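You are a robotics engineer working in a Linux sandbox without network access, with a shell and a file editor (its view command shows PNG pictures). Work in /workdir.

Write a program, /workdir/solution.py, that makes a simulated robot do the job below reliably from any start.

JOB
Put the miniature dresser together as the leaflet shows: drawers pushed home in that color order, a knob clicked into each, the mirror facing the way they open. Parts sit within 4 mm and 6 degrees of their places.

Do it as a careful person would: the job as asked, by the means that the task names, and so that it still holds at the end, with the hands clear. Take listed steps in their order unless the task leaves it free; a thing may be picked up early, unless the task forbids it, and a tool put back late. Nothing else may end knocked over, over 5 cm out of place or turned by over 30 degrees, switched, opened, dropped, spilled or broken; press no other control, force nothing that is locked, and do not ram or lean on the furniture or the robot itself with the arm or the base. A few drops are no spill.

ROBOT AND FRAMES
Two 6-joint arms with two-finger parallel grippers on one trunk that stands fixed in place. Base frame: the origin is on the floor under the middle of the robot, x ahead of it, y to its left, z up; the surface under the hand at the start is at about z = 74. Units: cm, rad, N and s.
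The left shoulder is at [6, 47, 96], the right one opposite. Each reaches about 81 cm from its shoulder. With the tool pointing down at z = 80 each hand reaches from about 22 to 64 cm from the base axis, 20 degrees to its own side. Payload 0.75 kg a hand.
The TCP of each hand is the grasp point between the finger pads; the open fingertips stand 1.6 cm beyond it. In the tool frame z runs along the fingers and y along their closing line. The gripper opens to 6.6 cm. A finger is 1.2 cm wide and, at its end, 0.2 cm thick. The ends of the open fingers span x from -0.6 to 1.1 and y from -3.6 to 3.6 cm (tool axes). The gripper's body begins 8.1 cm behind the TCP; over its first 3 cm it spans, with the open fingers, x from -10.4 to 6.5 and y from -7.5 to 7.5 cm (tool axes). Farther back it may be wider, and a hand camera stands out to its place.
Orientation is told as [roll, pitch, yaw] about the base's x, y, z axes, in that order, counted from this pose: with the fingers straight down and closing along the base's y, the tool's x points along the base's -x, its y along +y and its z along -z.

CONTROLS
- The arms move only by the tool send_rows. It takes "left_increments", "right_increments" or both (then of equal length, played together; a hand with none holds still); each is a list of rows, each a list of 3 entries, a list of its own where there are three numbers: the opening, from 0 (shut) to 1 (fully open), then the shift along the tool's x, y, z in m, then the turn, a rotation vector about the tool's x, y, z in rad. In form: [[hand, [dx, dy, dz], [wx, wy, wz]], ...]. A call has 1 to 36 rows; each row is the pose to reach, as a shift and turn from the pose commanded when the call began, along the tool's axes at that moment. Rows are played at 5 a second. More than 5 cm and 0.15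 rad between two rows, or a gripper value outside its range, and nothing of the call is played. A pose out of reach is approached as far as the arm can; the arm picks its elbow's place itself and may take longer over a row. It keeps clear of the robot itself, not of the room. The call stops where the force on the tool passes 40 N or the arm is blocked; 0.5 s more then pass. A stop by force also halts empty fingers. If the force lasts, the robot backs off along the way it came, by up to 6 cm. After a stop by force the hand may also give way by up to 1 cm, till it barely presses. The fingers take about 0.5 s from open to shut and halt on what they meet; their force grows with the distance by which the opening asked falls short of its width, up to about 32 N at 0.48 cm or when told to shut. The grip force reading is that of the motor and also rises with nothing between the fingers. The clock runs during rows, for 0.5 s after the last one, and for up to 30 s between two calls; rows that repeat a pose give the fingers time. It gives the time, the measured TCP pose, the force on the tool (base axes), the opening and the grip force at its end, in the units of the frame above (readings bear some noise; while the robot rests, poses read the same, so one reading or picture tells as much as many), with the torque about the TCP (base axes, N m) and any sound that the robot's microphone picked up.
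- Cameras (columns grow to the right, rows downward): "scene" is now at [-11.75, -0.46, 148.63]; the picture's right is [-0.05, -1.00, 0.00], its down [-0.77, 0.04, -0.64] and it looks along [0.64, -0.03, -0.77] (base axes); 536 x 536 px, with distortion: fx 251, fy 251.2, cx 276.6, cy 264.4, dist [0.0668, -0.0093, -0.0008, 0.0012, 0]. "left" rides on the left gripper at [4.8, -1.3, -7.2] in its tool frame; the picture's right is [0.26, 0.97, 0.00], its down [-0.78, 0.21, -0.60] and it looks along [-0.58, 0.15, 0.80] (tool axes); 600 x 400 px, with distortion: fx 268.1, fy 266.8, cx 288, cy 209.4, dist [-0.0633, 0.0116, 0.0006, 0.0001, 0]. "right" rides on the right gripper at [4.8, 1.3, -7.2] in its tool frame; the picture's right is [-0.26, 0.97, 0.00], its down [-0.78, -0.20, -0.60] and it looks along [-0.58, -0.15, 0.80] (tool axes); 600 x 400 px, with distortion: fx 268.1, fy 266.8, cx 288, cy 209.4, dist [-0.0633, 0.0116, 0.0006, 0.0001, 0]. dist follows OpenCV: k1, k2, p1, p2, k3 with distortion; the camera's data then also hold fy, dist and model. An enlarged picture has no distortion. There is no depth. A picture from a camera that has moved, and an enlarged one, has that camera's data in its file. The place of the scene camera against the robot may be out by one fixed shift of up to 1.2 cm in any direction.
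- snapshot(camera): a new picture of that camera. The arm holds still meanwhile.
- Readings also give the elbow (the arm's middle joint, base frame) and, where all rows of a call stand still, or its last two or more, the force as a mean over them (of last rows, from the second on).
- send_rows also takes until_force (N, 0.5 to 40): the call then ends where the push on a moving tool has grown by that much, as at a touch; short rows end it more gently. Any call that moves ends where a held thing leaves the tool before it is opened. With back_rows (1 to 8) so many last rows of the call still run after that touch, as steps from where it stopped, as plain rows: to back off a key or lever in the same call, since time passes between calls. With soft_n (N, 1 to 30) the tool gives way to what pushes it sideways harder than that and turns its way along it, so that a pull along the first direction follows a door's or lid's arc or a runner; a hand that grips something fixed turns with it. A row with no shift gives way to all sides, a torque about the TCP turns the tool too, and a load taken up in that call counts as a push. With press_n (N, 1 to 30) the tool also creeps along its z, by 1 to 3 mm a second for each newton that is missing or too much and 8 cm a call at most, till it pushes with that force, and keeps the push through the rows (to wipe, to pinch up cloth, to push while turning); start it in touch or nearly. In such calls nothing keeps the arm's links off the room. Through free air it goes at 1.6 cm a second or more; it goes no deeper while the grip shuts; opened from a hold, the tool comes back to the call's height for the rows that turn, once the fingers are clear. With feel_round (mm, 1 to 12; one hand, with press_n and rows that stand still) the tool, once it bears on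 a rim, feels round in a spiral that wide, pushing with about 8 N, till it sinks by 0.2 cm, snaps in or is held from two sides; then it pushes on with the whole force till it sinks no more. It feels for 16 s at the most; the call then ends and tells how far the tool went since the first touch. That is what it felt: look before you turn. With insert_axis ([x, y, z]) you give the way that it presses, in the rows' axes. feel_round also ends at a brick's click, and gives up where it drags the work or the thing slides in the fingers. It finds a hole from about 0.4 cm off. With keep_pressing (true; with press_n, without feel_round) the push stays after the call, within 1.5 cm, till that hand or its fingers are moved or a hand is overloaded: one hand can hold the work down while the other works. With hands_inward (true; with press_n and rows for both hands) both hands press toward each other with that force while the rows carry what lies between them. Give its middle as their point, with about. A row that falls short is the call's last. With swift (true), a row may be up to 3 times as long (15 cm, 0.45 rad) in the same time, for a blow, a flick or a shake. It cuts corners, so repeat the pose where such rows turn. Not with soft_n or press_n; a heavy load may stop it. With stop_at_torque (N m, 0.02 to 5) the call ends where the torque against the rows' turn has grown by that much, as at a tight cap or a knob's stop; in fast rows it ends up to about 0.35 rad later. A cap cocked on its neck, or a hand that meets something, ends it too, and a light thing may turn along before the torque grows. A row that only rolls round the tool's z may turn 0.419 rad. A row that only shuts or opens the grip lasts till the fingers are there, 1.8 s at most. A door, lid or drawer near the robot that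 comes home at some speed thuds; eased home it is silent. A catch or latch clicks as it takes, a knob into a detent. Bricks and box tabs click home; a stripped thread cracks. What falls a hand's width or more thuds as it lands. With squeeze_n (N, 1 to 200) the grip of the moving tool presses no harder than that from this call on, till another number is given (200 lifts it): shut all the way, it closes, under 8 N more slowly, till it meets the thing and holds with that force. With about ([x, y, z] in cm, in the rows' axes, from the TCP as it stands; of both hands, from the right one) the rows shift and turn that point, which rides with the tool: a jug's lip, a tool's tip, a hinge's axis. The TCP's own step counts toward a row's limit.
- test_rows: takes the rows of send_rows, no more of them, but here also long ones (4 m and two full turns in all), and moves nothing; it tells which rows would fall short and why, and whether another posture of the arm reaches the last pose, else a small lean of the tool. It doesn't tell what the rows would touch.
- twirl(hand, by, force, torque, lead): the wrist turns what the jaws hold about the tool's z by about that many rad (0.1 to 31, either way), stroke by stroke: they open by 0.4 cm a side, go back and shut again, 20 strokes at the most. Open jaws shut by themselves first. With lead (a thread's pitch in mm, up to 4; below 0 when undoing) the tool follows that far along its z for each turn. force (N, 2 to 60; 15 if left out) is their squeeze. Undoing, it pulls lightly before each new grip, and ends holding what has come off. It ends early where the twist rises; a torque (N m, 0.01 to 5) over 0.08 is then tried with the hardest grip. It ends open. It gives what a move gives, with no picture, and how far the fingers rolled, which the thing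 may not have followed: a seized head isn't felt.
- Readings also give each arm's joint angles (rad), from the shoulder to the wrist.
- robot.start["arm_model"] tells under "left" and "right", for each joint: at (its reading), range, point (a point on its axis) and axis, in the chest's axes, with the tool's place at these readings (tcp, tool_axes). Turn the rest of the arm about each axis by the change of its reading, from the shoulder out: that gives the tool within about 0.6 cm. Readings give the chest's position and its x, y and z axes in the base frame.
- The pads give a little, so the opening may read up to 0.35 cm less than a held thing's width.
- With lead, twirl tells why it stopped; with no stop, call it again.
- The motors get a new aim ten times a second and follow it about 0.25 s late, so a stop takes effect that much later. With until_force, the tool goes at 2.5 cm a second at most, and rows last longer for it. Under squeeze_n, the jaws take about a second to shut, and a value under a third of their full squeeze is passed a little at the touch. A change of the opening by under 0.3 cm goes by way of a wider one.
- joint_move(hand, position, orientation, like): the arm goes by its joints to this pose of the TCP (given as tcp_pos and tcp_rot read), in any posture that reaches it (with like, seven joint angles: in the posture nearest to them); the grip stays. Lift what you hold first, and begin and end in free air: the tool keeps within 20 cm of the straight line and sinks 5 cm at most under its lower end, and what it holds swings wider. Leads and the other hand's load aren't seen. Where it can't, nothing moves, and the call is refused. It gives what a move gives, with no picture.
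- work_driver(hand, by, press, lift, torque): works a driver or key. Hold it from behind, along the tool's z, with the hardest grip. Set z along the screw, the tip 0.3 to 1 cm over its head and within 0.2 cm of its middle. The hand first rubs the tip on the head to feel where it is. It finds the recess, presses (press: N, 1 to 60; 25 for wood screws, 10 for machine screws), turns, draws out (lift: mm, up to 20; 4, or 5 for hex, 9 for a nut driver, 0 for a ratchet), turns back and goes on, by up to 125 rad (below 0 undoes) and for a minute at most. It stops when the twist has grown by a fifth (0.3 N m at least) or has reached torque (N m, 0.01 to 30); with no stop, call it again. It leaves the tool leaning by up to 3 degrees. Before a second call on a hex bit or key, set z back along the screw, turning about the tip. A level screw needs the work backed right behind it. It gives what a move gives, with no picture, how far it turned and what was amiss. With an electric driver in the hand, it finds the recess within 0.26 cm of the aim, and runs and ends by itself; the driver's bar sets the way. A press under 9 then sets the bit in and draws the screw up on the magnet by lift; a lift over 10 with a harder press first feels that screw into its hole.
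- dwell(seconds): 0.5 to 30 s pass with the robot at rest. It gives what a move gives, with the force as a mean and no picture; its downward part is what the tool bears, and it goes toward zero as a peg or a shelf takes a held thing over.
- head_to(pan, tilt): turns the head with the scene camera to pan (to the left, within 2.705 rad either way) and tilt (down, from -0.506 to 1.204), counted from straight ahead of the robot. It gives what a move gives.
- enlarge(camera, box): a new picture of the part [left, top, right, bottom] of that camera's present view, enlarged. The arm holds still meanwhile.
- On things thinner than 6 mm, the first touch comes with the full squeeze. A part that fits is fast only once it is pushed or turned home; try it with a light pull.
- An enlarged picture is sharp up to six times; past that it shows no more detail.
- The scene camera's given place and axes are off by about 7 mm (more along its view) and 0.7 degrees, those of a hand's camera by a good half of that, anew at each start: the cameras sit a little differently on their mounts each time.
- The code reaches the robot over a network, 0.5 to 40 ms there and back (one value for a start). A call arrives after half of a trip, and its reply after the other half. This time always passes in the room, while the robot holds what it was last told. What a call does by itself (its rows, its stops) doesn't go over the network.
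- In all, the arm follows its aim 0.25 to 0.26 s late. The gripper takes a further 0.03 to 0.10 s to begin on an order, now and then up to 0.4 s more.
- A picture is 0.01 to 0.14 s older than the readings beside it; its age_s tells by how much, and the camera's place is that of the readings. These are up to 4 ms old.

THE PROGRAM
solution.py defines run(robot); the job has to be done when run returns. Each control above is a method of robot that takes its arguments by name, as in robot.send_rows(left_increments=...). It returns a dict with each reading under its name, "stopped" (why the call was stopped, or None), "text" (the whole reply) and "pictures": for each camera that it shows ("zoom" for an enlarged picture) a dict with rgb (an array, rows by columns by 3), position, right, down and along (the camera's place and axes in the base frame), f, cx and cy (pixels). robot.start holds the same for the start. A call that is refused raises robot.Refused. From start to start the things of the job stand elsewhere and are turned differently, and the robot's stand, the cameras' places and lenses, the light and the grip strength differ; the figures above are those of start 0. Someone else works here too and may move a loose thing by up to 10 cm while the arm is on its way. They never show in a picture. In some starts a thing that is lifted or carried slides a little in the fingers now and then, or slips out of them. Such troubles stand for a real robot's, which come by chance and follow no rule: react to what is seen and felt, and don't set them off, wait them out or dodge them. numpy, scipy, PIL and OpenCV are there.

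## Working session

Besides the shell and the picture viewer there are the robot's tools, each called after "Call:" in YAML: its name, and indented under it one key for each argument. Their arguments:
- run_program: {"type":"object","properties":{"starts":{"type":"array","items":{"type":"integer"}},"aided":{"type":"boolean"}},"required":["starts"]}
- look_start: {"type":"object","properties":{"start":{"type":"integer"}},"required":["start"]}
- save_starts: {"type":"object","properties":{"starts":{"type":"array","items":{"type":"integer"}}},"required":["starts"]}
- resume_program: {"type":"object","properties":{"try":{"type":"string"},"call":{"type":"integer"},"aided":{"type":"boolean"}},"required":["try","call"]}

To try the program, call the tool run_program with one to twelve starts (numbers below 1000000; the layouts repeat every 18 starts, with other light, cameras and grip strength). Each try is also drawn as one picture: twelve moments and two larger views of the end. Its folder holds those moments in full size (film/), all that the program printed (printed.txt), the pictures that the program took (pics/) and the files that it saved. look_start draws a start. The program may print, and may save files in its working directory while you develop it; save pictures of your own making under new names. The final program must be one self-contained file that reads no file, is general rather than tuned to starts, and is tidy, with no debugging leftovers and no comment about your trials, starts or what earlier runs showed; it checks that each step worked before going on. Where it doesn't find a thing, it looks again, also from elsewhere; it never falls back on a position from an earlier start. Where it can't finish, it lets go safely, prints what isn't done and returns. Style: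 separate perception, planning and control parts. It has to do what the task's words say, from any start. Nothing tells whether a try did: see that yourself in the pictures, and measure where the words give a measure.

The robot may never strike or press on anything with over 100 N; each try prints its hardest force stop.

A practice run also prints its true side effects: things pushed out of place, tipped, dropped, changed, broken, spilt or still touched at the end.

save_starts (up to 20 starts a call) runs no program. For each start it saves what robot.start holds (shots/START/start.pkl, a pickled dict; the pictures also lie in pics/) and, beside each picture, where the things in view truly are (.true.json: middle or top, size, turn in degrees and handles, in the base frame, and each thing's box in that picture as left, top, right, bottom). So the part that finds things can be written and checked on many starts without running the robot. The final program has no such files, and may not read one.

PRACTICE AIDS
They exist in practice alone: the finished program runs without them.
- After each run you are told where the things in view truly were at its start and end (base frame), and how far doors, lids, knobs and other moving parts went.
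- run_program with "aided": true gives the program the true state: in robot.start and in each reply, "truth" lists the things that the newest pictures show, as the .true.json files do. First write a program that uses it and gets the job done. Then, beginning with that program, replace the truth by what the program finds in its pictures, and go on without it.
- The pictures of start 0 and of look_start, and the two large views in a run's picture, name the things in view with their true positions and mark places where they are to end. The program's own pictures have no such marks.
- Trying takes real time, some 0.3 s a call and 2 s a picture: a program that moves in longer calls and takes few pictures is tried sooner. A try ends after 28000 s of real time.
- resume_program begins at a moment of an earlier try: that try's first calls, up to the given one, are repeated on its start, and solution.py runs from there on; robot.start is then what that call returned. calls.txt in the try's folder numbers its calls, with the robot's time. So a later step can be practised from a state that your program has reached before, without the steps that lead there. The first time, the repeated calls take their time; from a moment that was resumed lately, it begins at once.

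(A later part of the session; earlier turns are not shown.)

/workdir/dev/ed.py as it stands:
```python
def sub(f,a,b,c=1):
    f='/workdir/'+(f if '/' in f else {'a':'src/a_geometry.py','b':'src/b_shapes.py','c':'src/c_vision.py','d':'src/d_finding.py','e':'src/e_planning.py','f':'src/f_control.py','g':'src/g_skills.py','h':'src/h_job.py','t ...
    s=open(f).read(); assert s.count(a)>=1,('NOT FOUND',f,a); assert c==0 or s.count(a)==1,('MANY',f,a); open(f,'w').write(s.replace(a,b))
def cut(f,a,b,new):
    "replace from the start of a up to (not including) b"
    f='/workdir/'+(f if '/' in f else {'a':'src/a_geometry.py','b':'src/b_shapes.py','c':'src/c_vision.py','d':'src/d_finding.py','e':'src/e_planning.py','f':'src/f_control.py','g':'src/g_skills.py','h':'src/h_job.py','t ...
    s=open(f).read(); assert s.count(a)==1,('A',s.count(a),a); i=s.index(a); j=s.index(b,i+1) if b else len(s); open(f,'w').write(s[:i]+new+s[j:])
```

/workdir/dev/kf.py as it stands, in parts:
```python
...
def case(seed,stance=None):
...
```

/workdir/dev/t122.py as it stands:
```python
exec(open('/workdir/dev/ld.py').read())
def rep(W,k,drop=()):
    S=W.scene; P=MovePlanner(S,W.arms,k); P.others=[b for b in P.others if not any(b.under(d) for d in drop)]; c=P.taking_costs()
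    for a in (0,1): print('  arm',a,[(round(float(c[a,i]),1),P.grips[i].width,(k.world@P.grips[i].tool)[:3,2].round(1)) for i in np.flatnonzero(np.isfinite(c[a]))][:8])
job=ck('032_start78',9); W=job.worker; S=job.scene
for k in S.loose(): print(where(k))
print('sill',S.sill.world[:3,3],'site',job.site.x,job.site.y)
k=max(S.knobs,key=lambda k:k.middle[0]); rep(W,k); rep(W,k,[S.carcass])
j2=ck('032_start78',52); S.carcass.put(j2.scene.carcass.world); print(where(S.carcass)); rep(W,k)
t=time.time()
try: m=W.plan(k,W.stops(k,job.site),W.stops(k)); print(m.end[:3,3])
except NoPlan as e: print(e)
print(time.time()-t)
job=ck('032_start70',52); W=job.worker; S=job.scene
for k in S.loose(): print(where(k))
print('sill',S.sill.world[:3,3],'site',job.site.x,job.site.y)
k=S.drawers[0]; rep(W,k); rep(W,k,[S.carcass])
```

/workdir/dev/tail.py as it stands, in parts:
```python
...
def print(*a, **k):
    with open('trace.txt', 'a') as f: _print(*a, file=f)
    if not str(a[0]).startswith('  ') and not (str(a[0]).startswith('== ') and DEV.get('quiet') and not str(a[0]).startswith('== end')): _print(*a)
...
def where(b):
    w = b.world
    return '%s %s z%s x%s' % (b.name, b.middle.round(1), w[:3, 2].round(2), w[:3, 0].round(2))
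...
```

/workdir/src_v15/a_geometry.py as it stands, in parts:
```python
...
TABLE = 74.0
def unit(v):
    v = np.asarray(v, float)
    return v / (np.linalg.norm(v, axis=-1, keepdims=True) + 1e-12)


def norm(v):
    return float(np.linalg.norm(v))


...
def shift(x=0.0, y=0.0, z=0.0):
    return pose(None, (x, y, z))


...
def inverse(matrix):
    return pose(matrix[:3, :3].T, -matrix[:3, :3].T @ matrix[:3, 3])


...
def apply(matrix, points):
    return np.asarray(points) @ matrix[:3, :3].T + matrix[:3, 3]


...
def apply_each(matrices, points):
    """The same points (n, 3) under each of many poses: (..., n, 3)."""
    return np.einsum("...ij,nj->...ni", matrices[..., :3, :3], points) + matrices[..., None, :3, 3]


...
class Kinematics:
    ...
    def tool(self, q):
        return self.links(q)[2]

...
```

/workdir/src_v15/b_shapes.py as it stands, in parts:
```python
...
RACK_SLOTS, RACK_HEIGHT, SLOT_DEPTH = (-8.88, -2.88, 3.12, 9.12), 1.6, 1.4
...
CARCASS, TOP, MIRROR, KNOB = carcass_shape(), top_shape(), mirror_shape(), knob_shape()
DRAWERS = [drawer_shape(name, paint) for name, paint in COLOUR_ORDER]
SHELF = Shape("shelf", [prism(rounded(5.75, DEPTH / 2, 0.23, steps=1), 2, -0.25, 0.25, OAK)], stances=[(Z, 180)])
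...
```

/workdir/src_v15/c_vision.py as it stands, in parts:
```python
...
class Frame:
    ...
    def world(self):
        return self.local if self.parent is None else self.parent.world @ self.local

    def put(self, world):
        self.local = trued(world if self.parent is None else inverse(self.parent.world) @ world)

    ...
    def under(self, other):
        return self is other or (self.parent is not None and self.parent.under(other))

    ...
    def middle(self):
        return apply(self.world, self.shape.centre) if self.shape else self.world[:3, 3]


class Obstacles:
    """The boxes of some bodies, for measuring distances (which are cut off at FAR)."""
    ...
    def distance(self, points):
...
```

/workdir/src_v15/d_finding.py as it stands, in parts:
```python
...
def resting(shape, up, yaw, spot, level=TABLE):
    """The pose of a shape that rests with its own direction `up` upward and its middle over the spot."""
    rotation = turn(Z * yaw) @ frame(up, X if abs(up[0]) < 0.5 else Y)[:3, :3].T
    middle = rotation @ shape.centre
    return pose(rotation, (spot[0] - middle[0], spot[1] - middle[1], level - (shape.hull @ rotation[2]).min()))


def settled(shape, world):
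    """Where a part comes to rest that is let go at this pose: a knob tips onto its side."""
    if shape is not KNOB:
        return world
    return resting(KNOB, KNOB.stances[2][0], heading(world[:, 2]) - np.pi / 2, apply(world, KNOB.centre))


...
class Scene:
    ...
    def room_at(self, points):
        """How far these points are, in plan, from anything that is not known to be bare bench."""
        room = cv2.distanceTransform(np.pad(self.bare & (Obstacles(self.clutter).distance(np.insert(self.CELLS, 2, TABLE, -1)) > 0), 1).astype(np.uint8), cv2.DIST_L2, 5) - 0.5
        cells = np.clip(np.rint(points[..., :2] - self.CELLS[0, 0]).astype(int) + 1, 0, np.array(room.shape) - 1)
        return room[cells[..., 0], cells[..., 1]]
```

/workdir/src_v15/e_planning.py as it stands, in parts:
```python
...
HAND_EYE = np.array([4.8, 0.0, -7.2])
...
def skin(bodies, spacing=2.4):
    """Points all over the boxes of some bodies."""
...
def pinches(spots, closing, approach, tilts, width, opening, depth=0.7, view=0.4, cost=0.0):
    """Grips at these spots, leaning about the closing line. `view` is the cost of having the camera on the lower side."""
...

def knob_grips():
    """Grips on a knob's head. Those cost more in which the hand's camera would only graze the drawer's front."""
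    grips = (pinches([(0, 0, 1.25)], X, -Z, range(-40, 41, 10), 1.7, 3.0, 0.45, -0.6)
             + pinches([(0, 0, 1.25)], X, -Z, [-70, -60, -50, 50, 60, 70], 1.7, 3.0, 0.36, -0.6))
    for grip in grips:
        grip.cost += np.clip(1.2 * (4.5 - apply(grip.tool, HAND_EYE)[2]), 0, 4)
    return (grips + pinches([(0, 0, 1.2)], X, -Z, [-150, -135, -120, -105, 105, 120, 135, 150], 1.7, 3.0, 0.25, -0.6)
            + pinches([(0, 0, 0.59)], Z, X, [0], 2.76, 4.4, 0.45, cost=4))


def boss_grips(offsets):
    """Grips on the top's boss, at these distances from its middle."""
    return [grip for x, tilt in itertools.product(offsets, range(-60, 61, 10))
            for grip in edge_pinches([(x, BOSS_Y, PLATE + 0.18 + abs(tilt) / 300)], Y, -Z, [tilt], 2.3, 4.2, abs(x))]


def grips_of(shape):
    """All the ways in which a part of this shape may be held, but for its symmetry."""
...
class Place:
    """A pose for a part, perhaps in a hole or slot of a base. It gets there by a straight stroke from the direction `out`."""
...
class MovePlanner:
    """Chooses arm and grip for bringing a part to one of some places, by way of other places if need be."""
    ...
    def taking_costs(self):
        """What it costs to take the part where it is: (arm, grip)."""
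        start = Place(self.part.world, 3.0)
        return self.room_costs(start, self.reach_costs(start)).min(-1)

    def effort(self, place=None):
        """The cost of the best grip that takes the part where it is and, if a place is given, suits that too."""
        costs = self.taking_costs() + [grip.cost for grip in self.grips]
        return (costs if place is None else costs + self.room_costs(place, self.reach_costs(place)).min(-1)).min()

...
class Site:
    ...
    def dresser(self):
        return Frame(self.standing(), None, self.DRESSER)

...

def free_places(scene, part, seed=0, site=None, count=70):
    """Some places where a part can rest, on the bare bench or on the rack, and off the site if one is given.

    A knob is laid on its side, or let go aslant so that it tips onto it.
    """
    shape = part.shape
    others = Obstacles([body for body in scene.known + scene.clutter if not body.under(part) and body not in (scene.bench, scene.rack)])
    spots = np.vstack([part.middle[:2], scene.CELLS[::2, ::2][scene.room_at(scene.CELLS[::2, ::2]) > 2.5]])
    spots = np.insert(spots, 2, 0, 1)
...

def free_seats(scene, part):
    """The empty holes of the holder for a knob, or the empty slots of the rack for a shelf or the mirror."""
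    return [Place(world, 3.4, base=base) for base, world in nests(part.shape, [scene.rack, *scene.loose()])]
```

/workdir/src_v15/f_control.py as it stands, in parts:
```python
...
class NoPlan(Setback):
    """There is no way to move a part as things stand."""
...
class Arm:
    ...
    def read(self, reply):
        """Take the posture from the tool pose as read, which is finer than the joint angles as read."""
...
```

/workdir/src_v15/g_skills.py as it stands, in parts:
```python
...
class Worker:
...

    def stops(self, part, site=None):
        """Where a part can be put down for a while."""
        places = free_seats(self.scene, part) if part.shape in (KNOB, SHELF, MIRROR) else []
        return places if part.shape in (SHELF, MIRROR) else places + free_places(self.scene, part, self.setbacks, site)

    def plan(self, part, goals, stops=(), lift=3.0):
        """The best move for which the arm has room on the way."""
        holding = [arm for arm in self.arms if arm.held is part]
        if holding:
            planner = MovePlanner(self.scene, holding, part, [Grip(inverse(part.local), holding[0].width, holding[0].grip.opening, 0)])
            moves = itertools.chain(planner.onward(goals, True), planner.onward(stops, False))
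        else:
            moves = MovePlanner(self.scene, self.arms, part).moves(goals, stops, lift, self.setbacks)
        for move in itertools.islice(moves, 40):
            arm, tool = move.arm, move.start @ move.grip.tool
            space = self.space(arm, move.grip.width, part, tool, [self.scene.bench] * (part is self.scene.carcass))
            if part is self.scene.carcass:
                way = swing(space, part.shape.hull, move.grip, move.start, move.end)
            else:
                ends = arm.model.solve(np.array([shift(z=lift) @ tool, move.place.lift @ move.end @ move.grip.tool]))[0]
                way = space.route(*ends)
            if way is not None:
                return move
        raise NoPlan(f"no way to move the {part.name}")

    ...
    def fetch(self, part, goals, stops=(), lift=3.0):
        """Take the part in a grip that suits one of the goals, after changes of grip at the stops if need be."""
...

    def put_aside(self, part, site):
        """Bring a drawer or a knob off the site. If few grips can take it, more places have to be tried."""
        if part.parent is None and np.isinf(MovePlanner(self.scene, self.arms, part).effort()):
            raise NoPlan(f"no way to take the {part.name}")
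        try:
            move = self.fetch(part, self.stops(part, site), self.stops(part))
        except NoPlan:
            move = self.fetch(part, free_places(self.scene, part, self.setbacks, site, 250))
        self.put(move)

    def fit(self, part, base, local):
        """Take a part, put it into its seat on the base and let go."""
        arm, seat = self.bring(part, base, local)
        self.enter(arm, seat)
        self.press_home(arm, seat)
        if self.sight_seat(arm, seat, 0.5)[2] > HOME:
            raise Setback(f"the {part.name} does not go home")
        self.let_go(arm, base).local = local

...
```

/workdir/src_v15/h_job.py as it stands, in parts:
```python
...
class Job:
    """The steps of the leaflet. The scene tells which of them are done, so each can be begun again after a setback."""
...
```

```bash
cd /workdir && export OMP_NUM_THREADS=1 && cat > dev/e1.py <<'EOF'
exec(open('/workdir/dev/ed.py').read())
cut('e','def knob_grips():','def boss_grips','''def knob_grips():
    """Grips on a knob's head: from its own side, from the peg's side, and some last resorts for tight spots.

    The first kind cost more where the hand's camera would only graze the drawer's front.
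    """
    def across(height, tilts, depth, opening=3.0, cost=0.0):
        return pinches([(0, 0, height)], X, -Z, [way * tilt for tilt in tilts for way in {-1, 1 if tilt else -1}], 1.7, opening, depth, -0.6, cost)

    grips = across(1.25, range(0, 41, 10), 0.45) + across(1.25, [50], 0.3) + across(1.25, [60, 70], 0.36)
    for grip in grips:
        grip.cost += np.clip(1.2 * (4.5 - apply(grip.tool, HAND_EYE)[2]), 0, 4)
    grips += across(1.2, [105], 0.3) + across(1.12, [120, 135], 0.18) + across(1.15, [150, 170], 0.25)
    grips += across(1.25, [45], 0.15, cost=5) + across(1.25, [65, 90, 115], 0.3, 2.3, 5) + across(1.15, [15, 165], 0.3, 2.3, 5)
    return grips + pinches([(0, 0, 0.59)], Z, X, [0], 2.76, 4.4, 0.45, cost=4) + pinches([(0, 0, 0.59)], Z, X, [0, 11], 2.76, 3.8, 0.18, cost=8)


''')
cut('e','def free_places(','def free_seats','''def ways_to_rest(part, clearing):
    """The directions of a part that may point up when it is put down.

    A knob is laid on its side or let go aslant, so that it tips onto it. One that stands on its head may stay so.
    """
    stances = [up for up, _ in part.shape.stances]
    if part.shape is not KNOB:
        return stances[:2 if part.shape in DRAWERS and part.world[2, 2] > 0.9 else 1]
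    if (part.local[2, 2] > 0 if part.parent else part.world[2, 2] < -0.5):
        return [stances[2], unit((1, 0, -0.36)), stances[1]]
    return [stances[2], unit((1, 0, 0.6))][:1 + clearing]


def free_places(scene, part, seed=0, site=None, count=70, cramped=False):
    """Some places where a part can rest, on the bare bench or on the rack, and off the site if one is given.

    Where the bench is cramped, they may lie nearer to the site and to other things.
    """
    shape, room = part.shape, 0.5 if cramped else 1.0
    others = Obstacles([body for body in scene.known + scene.clutter if not body.under(part) and body not in (scene.bench, scene.rack)])
    spots = np.vstack([part.middle[:2], scene.CELLS[::2, ::2][scene.room_at(scene.CELLS[::2, ::2]) > 2.5]])
    spots = np.insert(spots, 2, 0, 1)
    if shape is not KNOB:
        spots = np.vstack([spots, apply(shift(z=-TABLE) @ scene.rack.world, [(x, y, RACK_HEIGHT) for x in (-1, 1, 3) for y in (-1.5, 0, 1.5)])])
    turned = [resting(shape, up, yaw, (0, 0)) for up in ways_to_rest(part, site is not None) for yaw in np.arange(12) * np.pi / 6]
    worlds = np.array([shift(*spot) @ world for spot in spots for world in turned])
    points = apply_each(worlds, apply(inverse(part.world), skin([part], 3.0)))
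    off_rack = Obstacles([scene.rack]).distance(points)
    on_rack = (points[..., 2].min(1) > TABLE + 1) & (off_rack < 0.3).any(1)
    allowed = on_rack | ((scene.room_at(points).min(1) > 0.8 * room) & (off_rack.min(1) > room))
    allowed &= Obstacles(scene.clutter).distance(points).min(1) > 4 * room
    if site is not None:
        allowed &= (site.distance(points).min(1) > 1.5 + room) & (Obstacles([site.dresser()]).distance(points).min(1) > 7 * room)
        allowed &= ~on_rack | cramped
    worlds, rooms = worlds[allowed], others.distance(points[allowed]).min(1)
    costs = np.where(rooms > 1.0, 4 * np.exp(-rooms / 2.5) + 0.03 * np.linalg.norm(worlds[:, :3, 3] - part.middle, axis=1), np.inf)
    costs += 0.3 * np.maximum(worlds[:, 0, 3] - scene.sill.world[0, 3] + 11, 0)
    order = np.argsort(costs + 6 * np.random.default_rng(seed).random(len(costs)))[:min(count, np.isfinite(costs).sum())]
    return [Place(worlds[k], 3.0, costs[k] + (shape is KNOB) * (4 + 5 * abs(worlds[k, 2, 2]))) for k in order]


''')
sub('d','''    """Where a part comes to rest that is let go at this pose: a knob tips onto its side."""
    if shape is not KNOB:''','''    """Where a part comes to rest that is let go at this pose: a knob that is aslant tips onto its side."""
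    if shape is not KNOB or world[2, 2] < -0.9:''')
cut('g','    def stops(self, part, site=None):','    def plan(','''    def stops(self, part, site=None, cramped=False):
        """Where a part can be put down for a while. After setbacks more places are tried."""
        places = free_seats(self.scene, part)
        if part.shape in (SHELF, MIRROR):
            return places
        return places + free_places(self.scene, part, self.setbacks, site, 250 if cramped or self.setbacks > 1 else 70, cramped)

''')
cut('g','    def put_aside(','    def fit(','''    def put_aside(self, part, site):
        """Bring a drawer or a knob off the site. If few grips can take it, more places have to be tried."""
        if part.parent is None and np.isinf(MovePlanner(self.scene, self.arms, part).effort()):
            raise NoPlan(f"no way to take the {part.name}")
        try:
            move = self.fetch(part, self.stops(part, site), self.stops(part))
        except NoPlan:
            move = self.fetch(part, self.stops(part, site, True), self.stops(part))
        self.put(move)

''')
EOF
python dev/e1.py; (timeout 560 python dev/kf.py "range(0,40)" > /tmp/k1.txt 2>&1 &) ; timeout 560 python dev/kf.py "range(40,80)" > /tmp/k2.txt 2>&1; cat /tmp/k1.txt /tmp/k2.txt | grep -c ok;  cat /tmp/k1.txt /tmp/k2.txt | grep "BAD\|<\|Error\|st 1" | cut -c1-200
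```

```text
60
0 ok L 15 st 1 [ 30. -16.  75.] [ 0.  0. -1.] rack [ 48. -14.] | knR*(17s) knR 26s
6 ok L 8 st 1 [32.  8. 75.] [ 0.  0. -1.] rack [ 43. -19.] | knL*(12s) knL 22s
8 ok L 12 st 1 [ 31. -23.  75.] [ 0.  0. -1.] rack [ 48. -14.] | knR*(8s) knR 18s
10 ok L 13 st 1 [ 50. -32.  75.] [ 0.  0. -1.] rack [48. -9.] | knR* knR 17s
12 BAD L 11 st 3 [61. -3. 75.] [ 0.9 -0.5  0.2] rack [ 48. -14.] | <no way to move the> <no way to move the> <no way to move the> <no way to move the> 43s
18 ok L 16 st 1 [ 26. -30.  75.] [ 0.  0. -1.] rack [ 43. -19.] | knR*(9s) knR 15s
19 ok L 10 st 1 [ 33. -42.  75.] [ 0.  0. -1.] rack [ 48. -24.] | knR* knR 15s
20 ok L 16 st 1 [ 27. -31.  75.] [ 0.  0. -1.] rack [ 43. -19.] | knR*(9s) knR 16s
21 ok L 5 st 1 [25. -1. 75.] [ 0.  0. -1.] rack [ 43. -14.] knL(11s) | knL 17s
23 ok L 0 st 1 [ 26. -40.  75.] [ 0.  0. -1.] rack [ 43. -19.] | knR*(12s) knR 21s
26 ok L 15 st 1 [ 33. -24.  75.] [ 0.  0. -1.] rack [ 48. -14.] | knR* knR 13s
27 ok L 0 st 1 [ 29. -39.  75.] [ 0.  0. -1.] rack [ 43. -19.] | knR* knR 16s
28 ok L 11 st 1 [ 34. -15.  75.] [ 0.  0. -1.] rack [ 48. -14.] | knL* knL 16s
29 ok L 16 st 1 [ 26. -26.  75.] [ 0.  0. -1.] rack [ 43. -19.] | knR*(11s) knR 18s
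31 ok L 9 st 1 [ 45. -27.  75.] [ 0.  0. -1.] rack [ 43. -19.] | knR* knR 14s
43 ok L 9 st 1 [ 26. -23.  75.] [ 0.  0. -1.] rack [ 43. -19.] | knR*(12s) knL(8s) 22s
46 ok L 9 st 1 [ 47. -27.  75.] [ 0.  0. -1.] rack [ 43. -19.] | knR*(9s) knR 19s
47 ok L 1 st 1 [27.  1. 75.] [ 0.  0. -1.] rack [ 43. -19.] knL(14s) | knL 21s
48 ok L 2 st 1 [ 30. -17.  75.] [ 0.  0. -1.] rack [ 43. -29.] | knR*(9s) knL 18s
52 ok L 17 st 1 [ 30. -16.  75.] [ 0.  0. -1.] rack [ 48. -14.] | knR*(10s) knR 17s
54 ok L 5 st 1 [ 26. -35.  75.] [ 0.  0. -1.] rack [ 43. -14.] | knR*(9s) knR 16s
56 BAD L 6 st 1 [55. -5. 75.] [ 0.  0. -1.] rack [ 43. -19.] | <no way to move the> <no way to move the> <no way to move the> <no way to move the> 46s
58 ok L 9 st 1 [29. 12. 75.] [ 0.  0. -1.] rack [ 43. -19.] | knL* knL 14s
60 ok L 3 st 1 [ 32. -45.  75.] [ 0.  0. -1.] rack [ 48. -24.] | knR*(10s) knR 19s
62 ok L 8 st 1 [41. -7. 75.] [ 0.  0. -1.] rack [ 43. -19.] knL(11s) | knL 20s
64 BAD L 9 st 3 [ 48. -27.  75.] [0.9 0.2 0.2] rack [ 43. -19.] | <no way to move the> <no way to move the> <no way to move the> <no way to move the> 41s
65 ok L 3 st 1 [ 35. -25.  75.] [ 0.  0. -1.] rack [ 48. -24.] | knR* knR 13s
66 ok L 16 st 1 [33. -9. 75.] [ 0.  0. -1.] rack [ 43. -19.] knL(10s) | knL 18s
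67 ok L 14 st 1 [26.  6. 75.] [ 0.  0. -1.] rack [43. -9.] knL(11s) | knL 22s
68 ok L 8 st 1 [30. -9. 75.] [ 0.  0. -1.] rack [ 43. -19.] knL(9s) | knL 16s
```

```bash
cd /workdir && export OMP_NUM_THREADS=1 && grep -c "def ways_to_rest" src/e_planning.py && ps aux | grep -c "dev/kf" ; cat > dev/t124.py <<'EOF'
exec(open('/workdir/dev/kf.py').read().split("if __name__")[0])
Job.clear_site=lambda s:None; Job.fit_knob=lambda s,d:None
for seed in (12,56,64):
    job=case(seed); S=job.scene; W=job.worker; k=[k for k in S.knobs if k in S.known][0]
    print(k.middle, 'sill',S.sill.world[0,3])
    for drop in ([],[S.carcass]):
        P=MovePlanner(S,W.arms,k); P.others=[b for b in P.others if not any(b.under(d) for d in drop)]; c=P.taking_costs()
        for a in (0,1): print('  arm',a,[(round(float(c[a,i]),1),P.grips[i].width,P.grips[i].opening,P.grips[i].tool[:3,2].round(1)) for i in np.flatnonzero(np.isfinite(c[a]))][:6])
EOF
python dev/t124.py; python dev/t122.py 2>&1 | grep -v "^[a-z]* \[" | head -20; python dev/t121.py | head -9
```

```text
1
1
12 ok L 11 st 3 [61. -3. 75.] [ 0.9 -0.5  0.2] rack [ 48. -14.] | 0s
[60.75 -2.64 74.72] sill 62.480000000000004
  arm 0 []
  arm 1 []
  arm 0 []
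  arm 1 []
56 ok L 6 st 1 [55. -5. 75.] [ 0.  0. -1.] rack [ 43. -19.] | 0s
[55.43 -4.97 75.34] sill 57.480000000000004
  arm 0 []
  arm 1 []
  arm 0 [(6.9, 1.7, 3.0, array([0. , 0.7, 0.7])), (6.9, 1.7, 3.0, array([ 0. , -0.7,  0.7]))]
  arm 1 [(3.8, 1.7, 3.0, array([0. , 0.7, 0.7])), (2.3, 1.7, 3.0, array([0. , 0.7, 0.7])), (2.3, 1.7, 3.0, array([ 0. , -0.7,  0.7])), (3.8, 1.7, 3.0, array([ 0. , -0.7,  0.7])), (3.3, 1.7, 3.0, array([0. , 0.5, 0.9])), (3.3, 1.7, 3.0, array([ 0. , -0.5,  0.9]))]
64 ok L 9 st 3 [ 48. -27.  75.] [0.9 0.2 0.2] rack [ 43. -19.] | 0s
[ 48.26 -27.34  74.72] sill 57.480000000000004
  arm 0 []
  arm 1 []
  arm 0 []
  arm 1 []
  arm 0 []
  arm 1 []
  arm 0 []
  arm 1 [(2.9, 2.76, array([-0.,  0.,  1.])), (2.1, 2.76, array([-0.,  0.,  1.])), (2.3, 2.76, array([ 0.2, -0. ,  1. ])), (3.5, 2.76, array([ 0.2, -0. ,  1. ]))]
  arm 0 []
  arm 1 []
no way to move the knob
8.051898717880249
  arm 0 [(6.8, 3.8, array([ 0.1, -0. , -1. ]))]
  arm 1 [(6.3, 3.8, array([ 0.3,  0.4, -0.9])), (7.2, 4.0, array([ 0.2,  0.4, -0.9])), (1.3, 4.0, array([ 0.3,  0.6, -0.7])), (1.6, 4.0, array([ 0.3,  0.6, -0.7]))]
  arm 0 [(6.8, 3.8, array([ 0.1, -0. , -1. ])), (2.1, 0.4, array([ 0.6, -0.3, -0.7])), (2.9, 0.4, array([ 0.7, -0.4, -0.6]))]
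  arm 1 [(6.2, 3.8, array([ 0.3,  0.4, -0.9])), (7.2, 4.0, array([ 0.2,  0.4, -0.9])), (1.1, 4.0, array([ 0.3,  0.6, -0.7])), (1.0, 4.0, array([ 0.3,  0.6, -0.7]))]
knob [ 27.6 -24.2  75.4] z[ 0.  0. -1.] x[1.   0.02 0.  ] ['clutter [36.  41.  77.8] z[0. 0. 1.] x[1. 0. 0.]', 'clutter [49.5 48.  77.8] z[0. 0. 1.] x[1. 0. 0.]']
holds [38, 39]
0 []
1 [(np.int64(38), np.float64(2.1), 1.7, array([0. , 0.7, 0.7])), (np.int64(39), np.float64(2.1), 1.7, array([0. , 0.7, 0.7])), (np.int64(40), np.float64(2.1), 1.7, array([ 0. , -0.7,  0.7])), (np.int64(41), np.float64(2.1), 1.7, array([ 0. , -0.7,  0.7])), (np.int64(42), np.float64(1.7), 1.7, array([0. , 0.5, 0.9])), (np.int64(43), np.float64(1.7), 1.7, array([0. , 0.5, 0.9])), (np.int64(44), np.float64(1.7), 1.7, array([ 0. , -0.5,  0.9])), (np.int64(45), np.float64(1.7), 1.7, array([ 0. , -0.5,  0.9])), (np.int64(46), np.float64(1.7), 1.7, array([0. , 0.2, 1. ])), (np.int64(47), np.float64(1.6), 1.7, array([0. , 0.2, 1. ])), (np.int64(48), np.float64(1.6), 1.7, array([ 0. , -0.2,  1. ])), (np.int64(49), np.float64(1.7), 1.7, array([ 0. , -0.2,  1. ])), (np.int64(70), np.float64(1.8), 1.7, array([0. , 0.3, 1. ])), (np.int64(71), np.float64(1.7), 1.7, array([0. , 0.3, 1. ])), (np.int64(72), np.float64(1.7), 1.7, array([ 0. , -0.3,  1. ])), (np.int64(73), np.float64(1.8), 1.7, array([ 0. , -0.3,  1. ]))]
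reach [ 0 34]
74
right False [ 26.5  -24.09  74.85] [0. 1. 0.] 7.865532875061035
right False [ 26.5  -24.09  74.85] [0. 1. 0.] 7.868224143981934
right False [31.99 -5.79 74.85] [0.87 0.5  0.  ] 8.568351030349731
```

```bash
cd /workdir && ls && wc -l src/* && diff -rq src src_v15; cat dev/t123.py
```

```text
dev
pics
runs
shots
solution.py
src
src_planA
src_v10
src_v11
src_v12
src_v13
src_v14
src_v14b
src_v15
src_v7
src_v8
src_v9
start0
v
   191 src/a_geometry.py
   200 src/b_shapes.py
   454 src/c_vision.py
   435 src/d_finding.py
   588 src/e_planning.py
   390 src/f_control.py
   505 src/g_skills.py
   145 src/h_job.py
  2908 total
Files src/d_finding.py and src_v15/d_finding.py differ
Files src/e_planning.py and src_v15/e_planning.py differ
Files src/g_skills.py and src_v15/g_skills.py differ
exec(open('/workdir/dev/ld.py').read())
job=ck('032_start70',52); W=job.worker; S=job.scene
k=S.drawers[0]; t=time.time()
print('blockers',[b.name for b in job.site.blockers(S,W.arms)],time.time()-t)
goals=W.stops(k,job.site); stops=W.stops(k); print(len(goals),len(stops),time.time()-t)
for m in itertools.islice(MovePlanner(S,W.arms,k).moves(goals,stops,3.0,1),5):
    arm=m.arm; tool=m.start@m.grip.tool; t=time.time()
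    space=W.space(arm,m.grip.width,k,tool); ends=arm.model.solve(np.array([shift(z=3)@tool,m.place.lift@m.end@m.grip.tool]))[0]
    way=space.route(*ends)
    print(arm.side,m.last,m.grip.width,tool[:3,2],m.end[:3,3],'ends',space.clearance(ends),way is not None,'%.1fs'%(time.time()-t))
    print('   raised',[(space.clearance(q[None]).round(1)[0],arm.model.tool(q)[:3,3].round(0)) for q in space.raised(ends[0])])
print([where(c) for c in S.clutter])
t=time.time()
goals=[Place(job.site.standing(job.site.STAND_X + x, yaw), 2.0, abs(x) + 6 * abs(yaw)) for x in (0, -1, 1) for yaw in (0, -0.17, 0.17)]
for m in itertools.islice(MovePlanner(S,W.arms,S.carcass).moves(goals,[],2.0,1),2):
    arm=m.arm; tool=m.start@m.grip.tool; t=time.time()
    space=W.space(arm,m.grip.width,S.carcass,tool,[S.bench]); print('swing',swing(space,CARCASS.hull,m.grip,m.start,m.end) is not None,time.time()-t)
```

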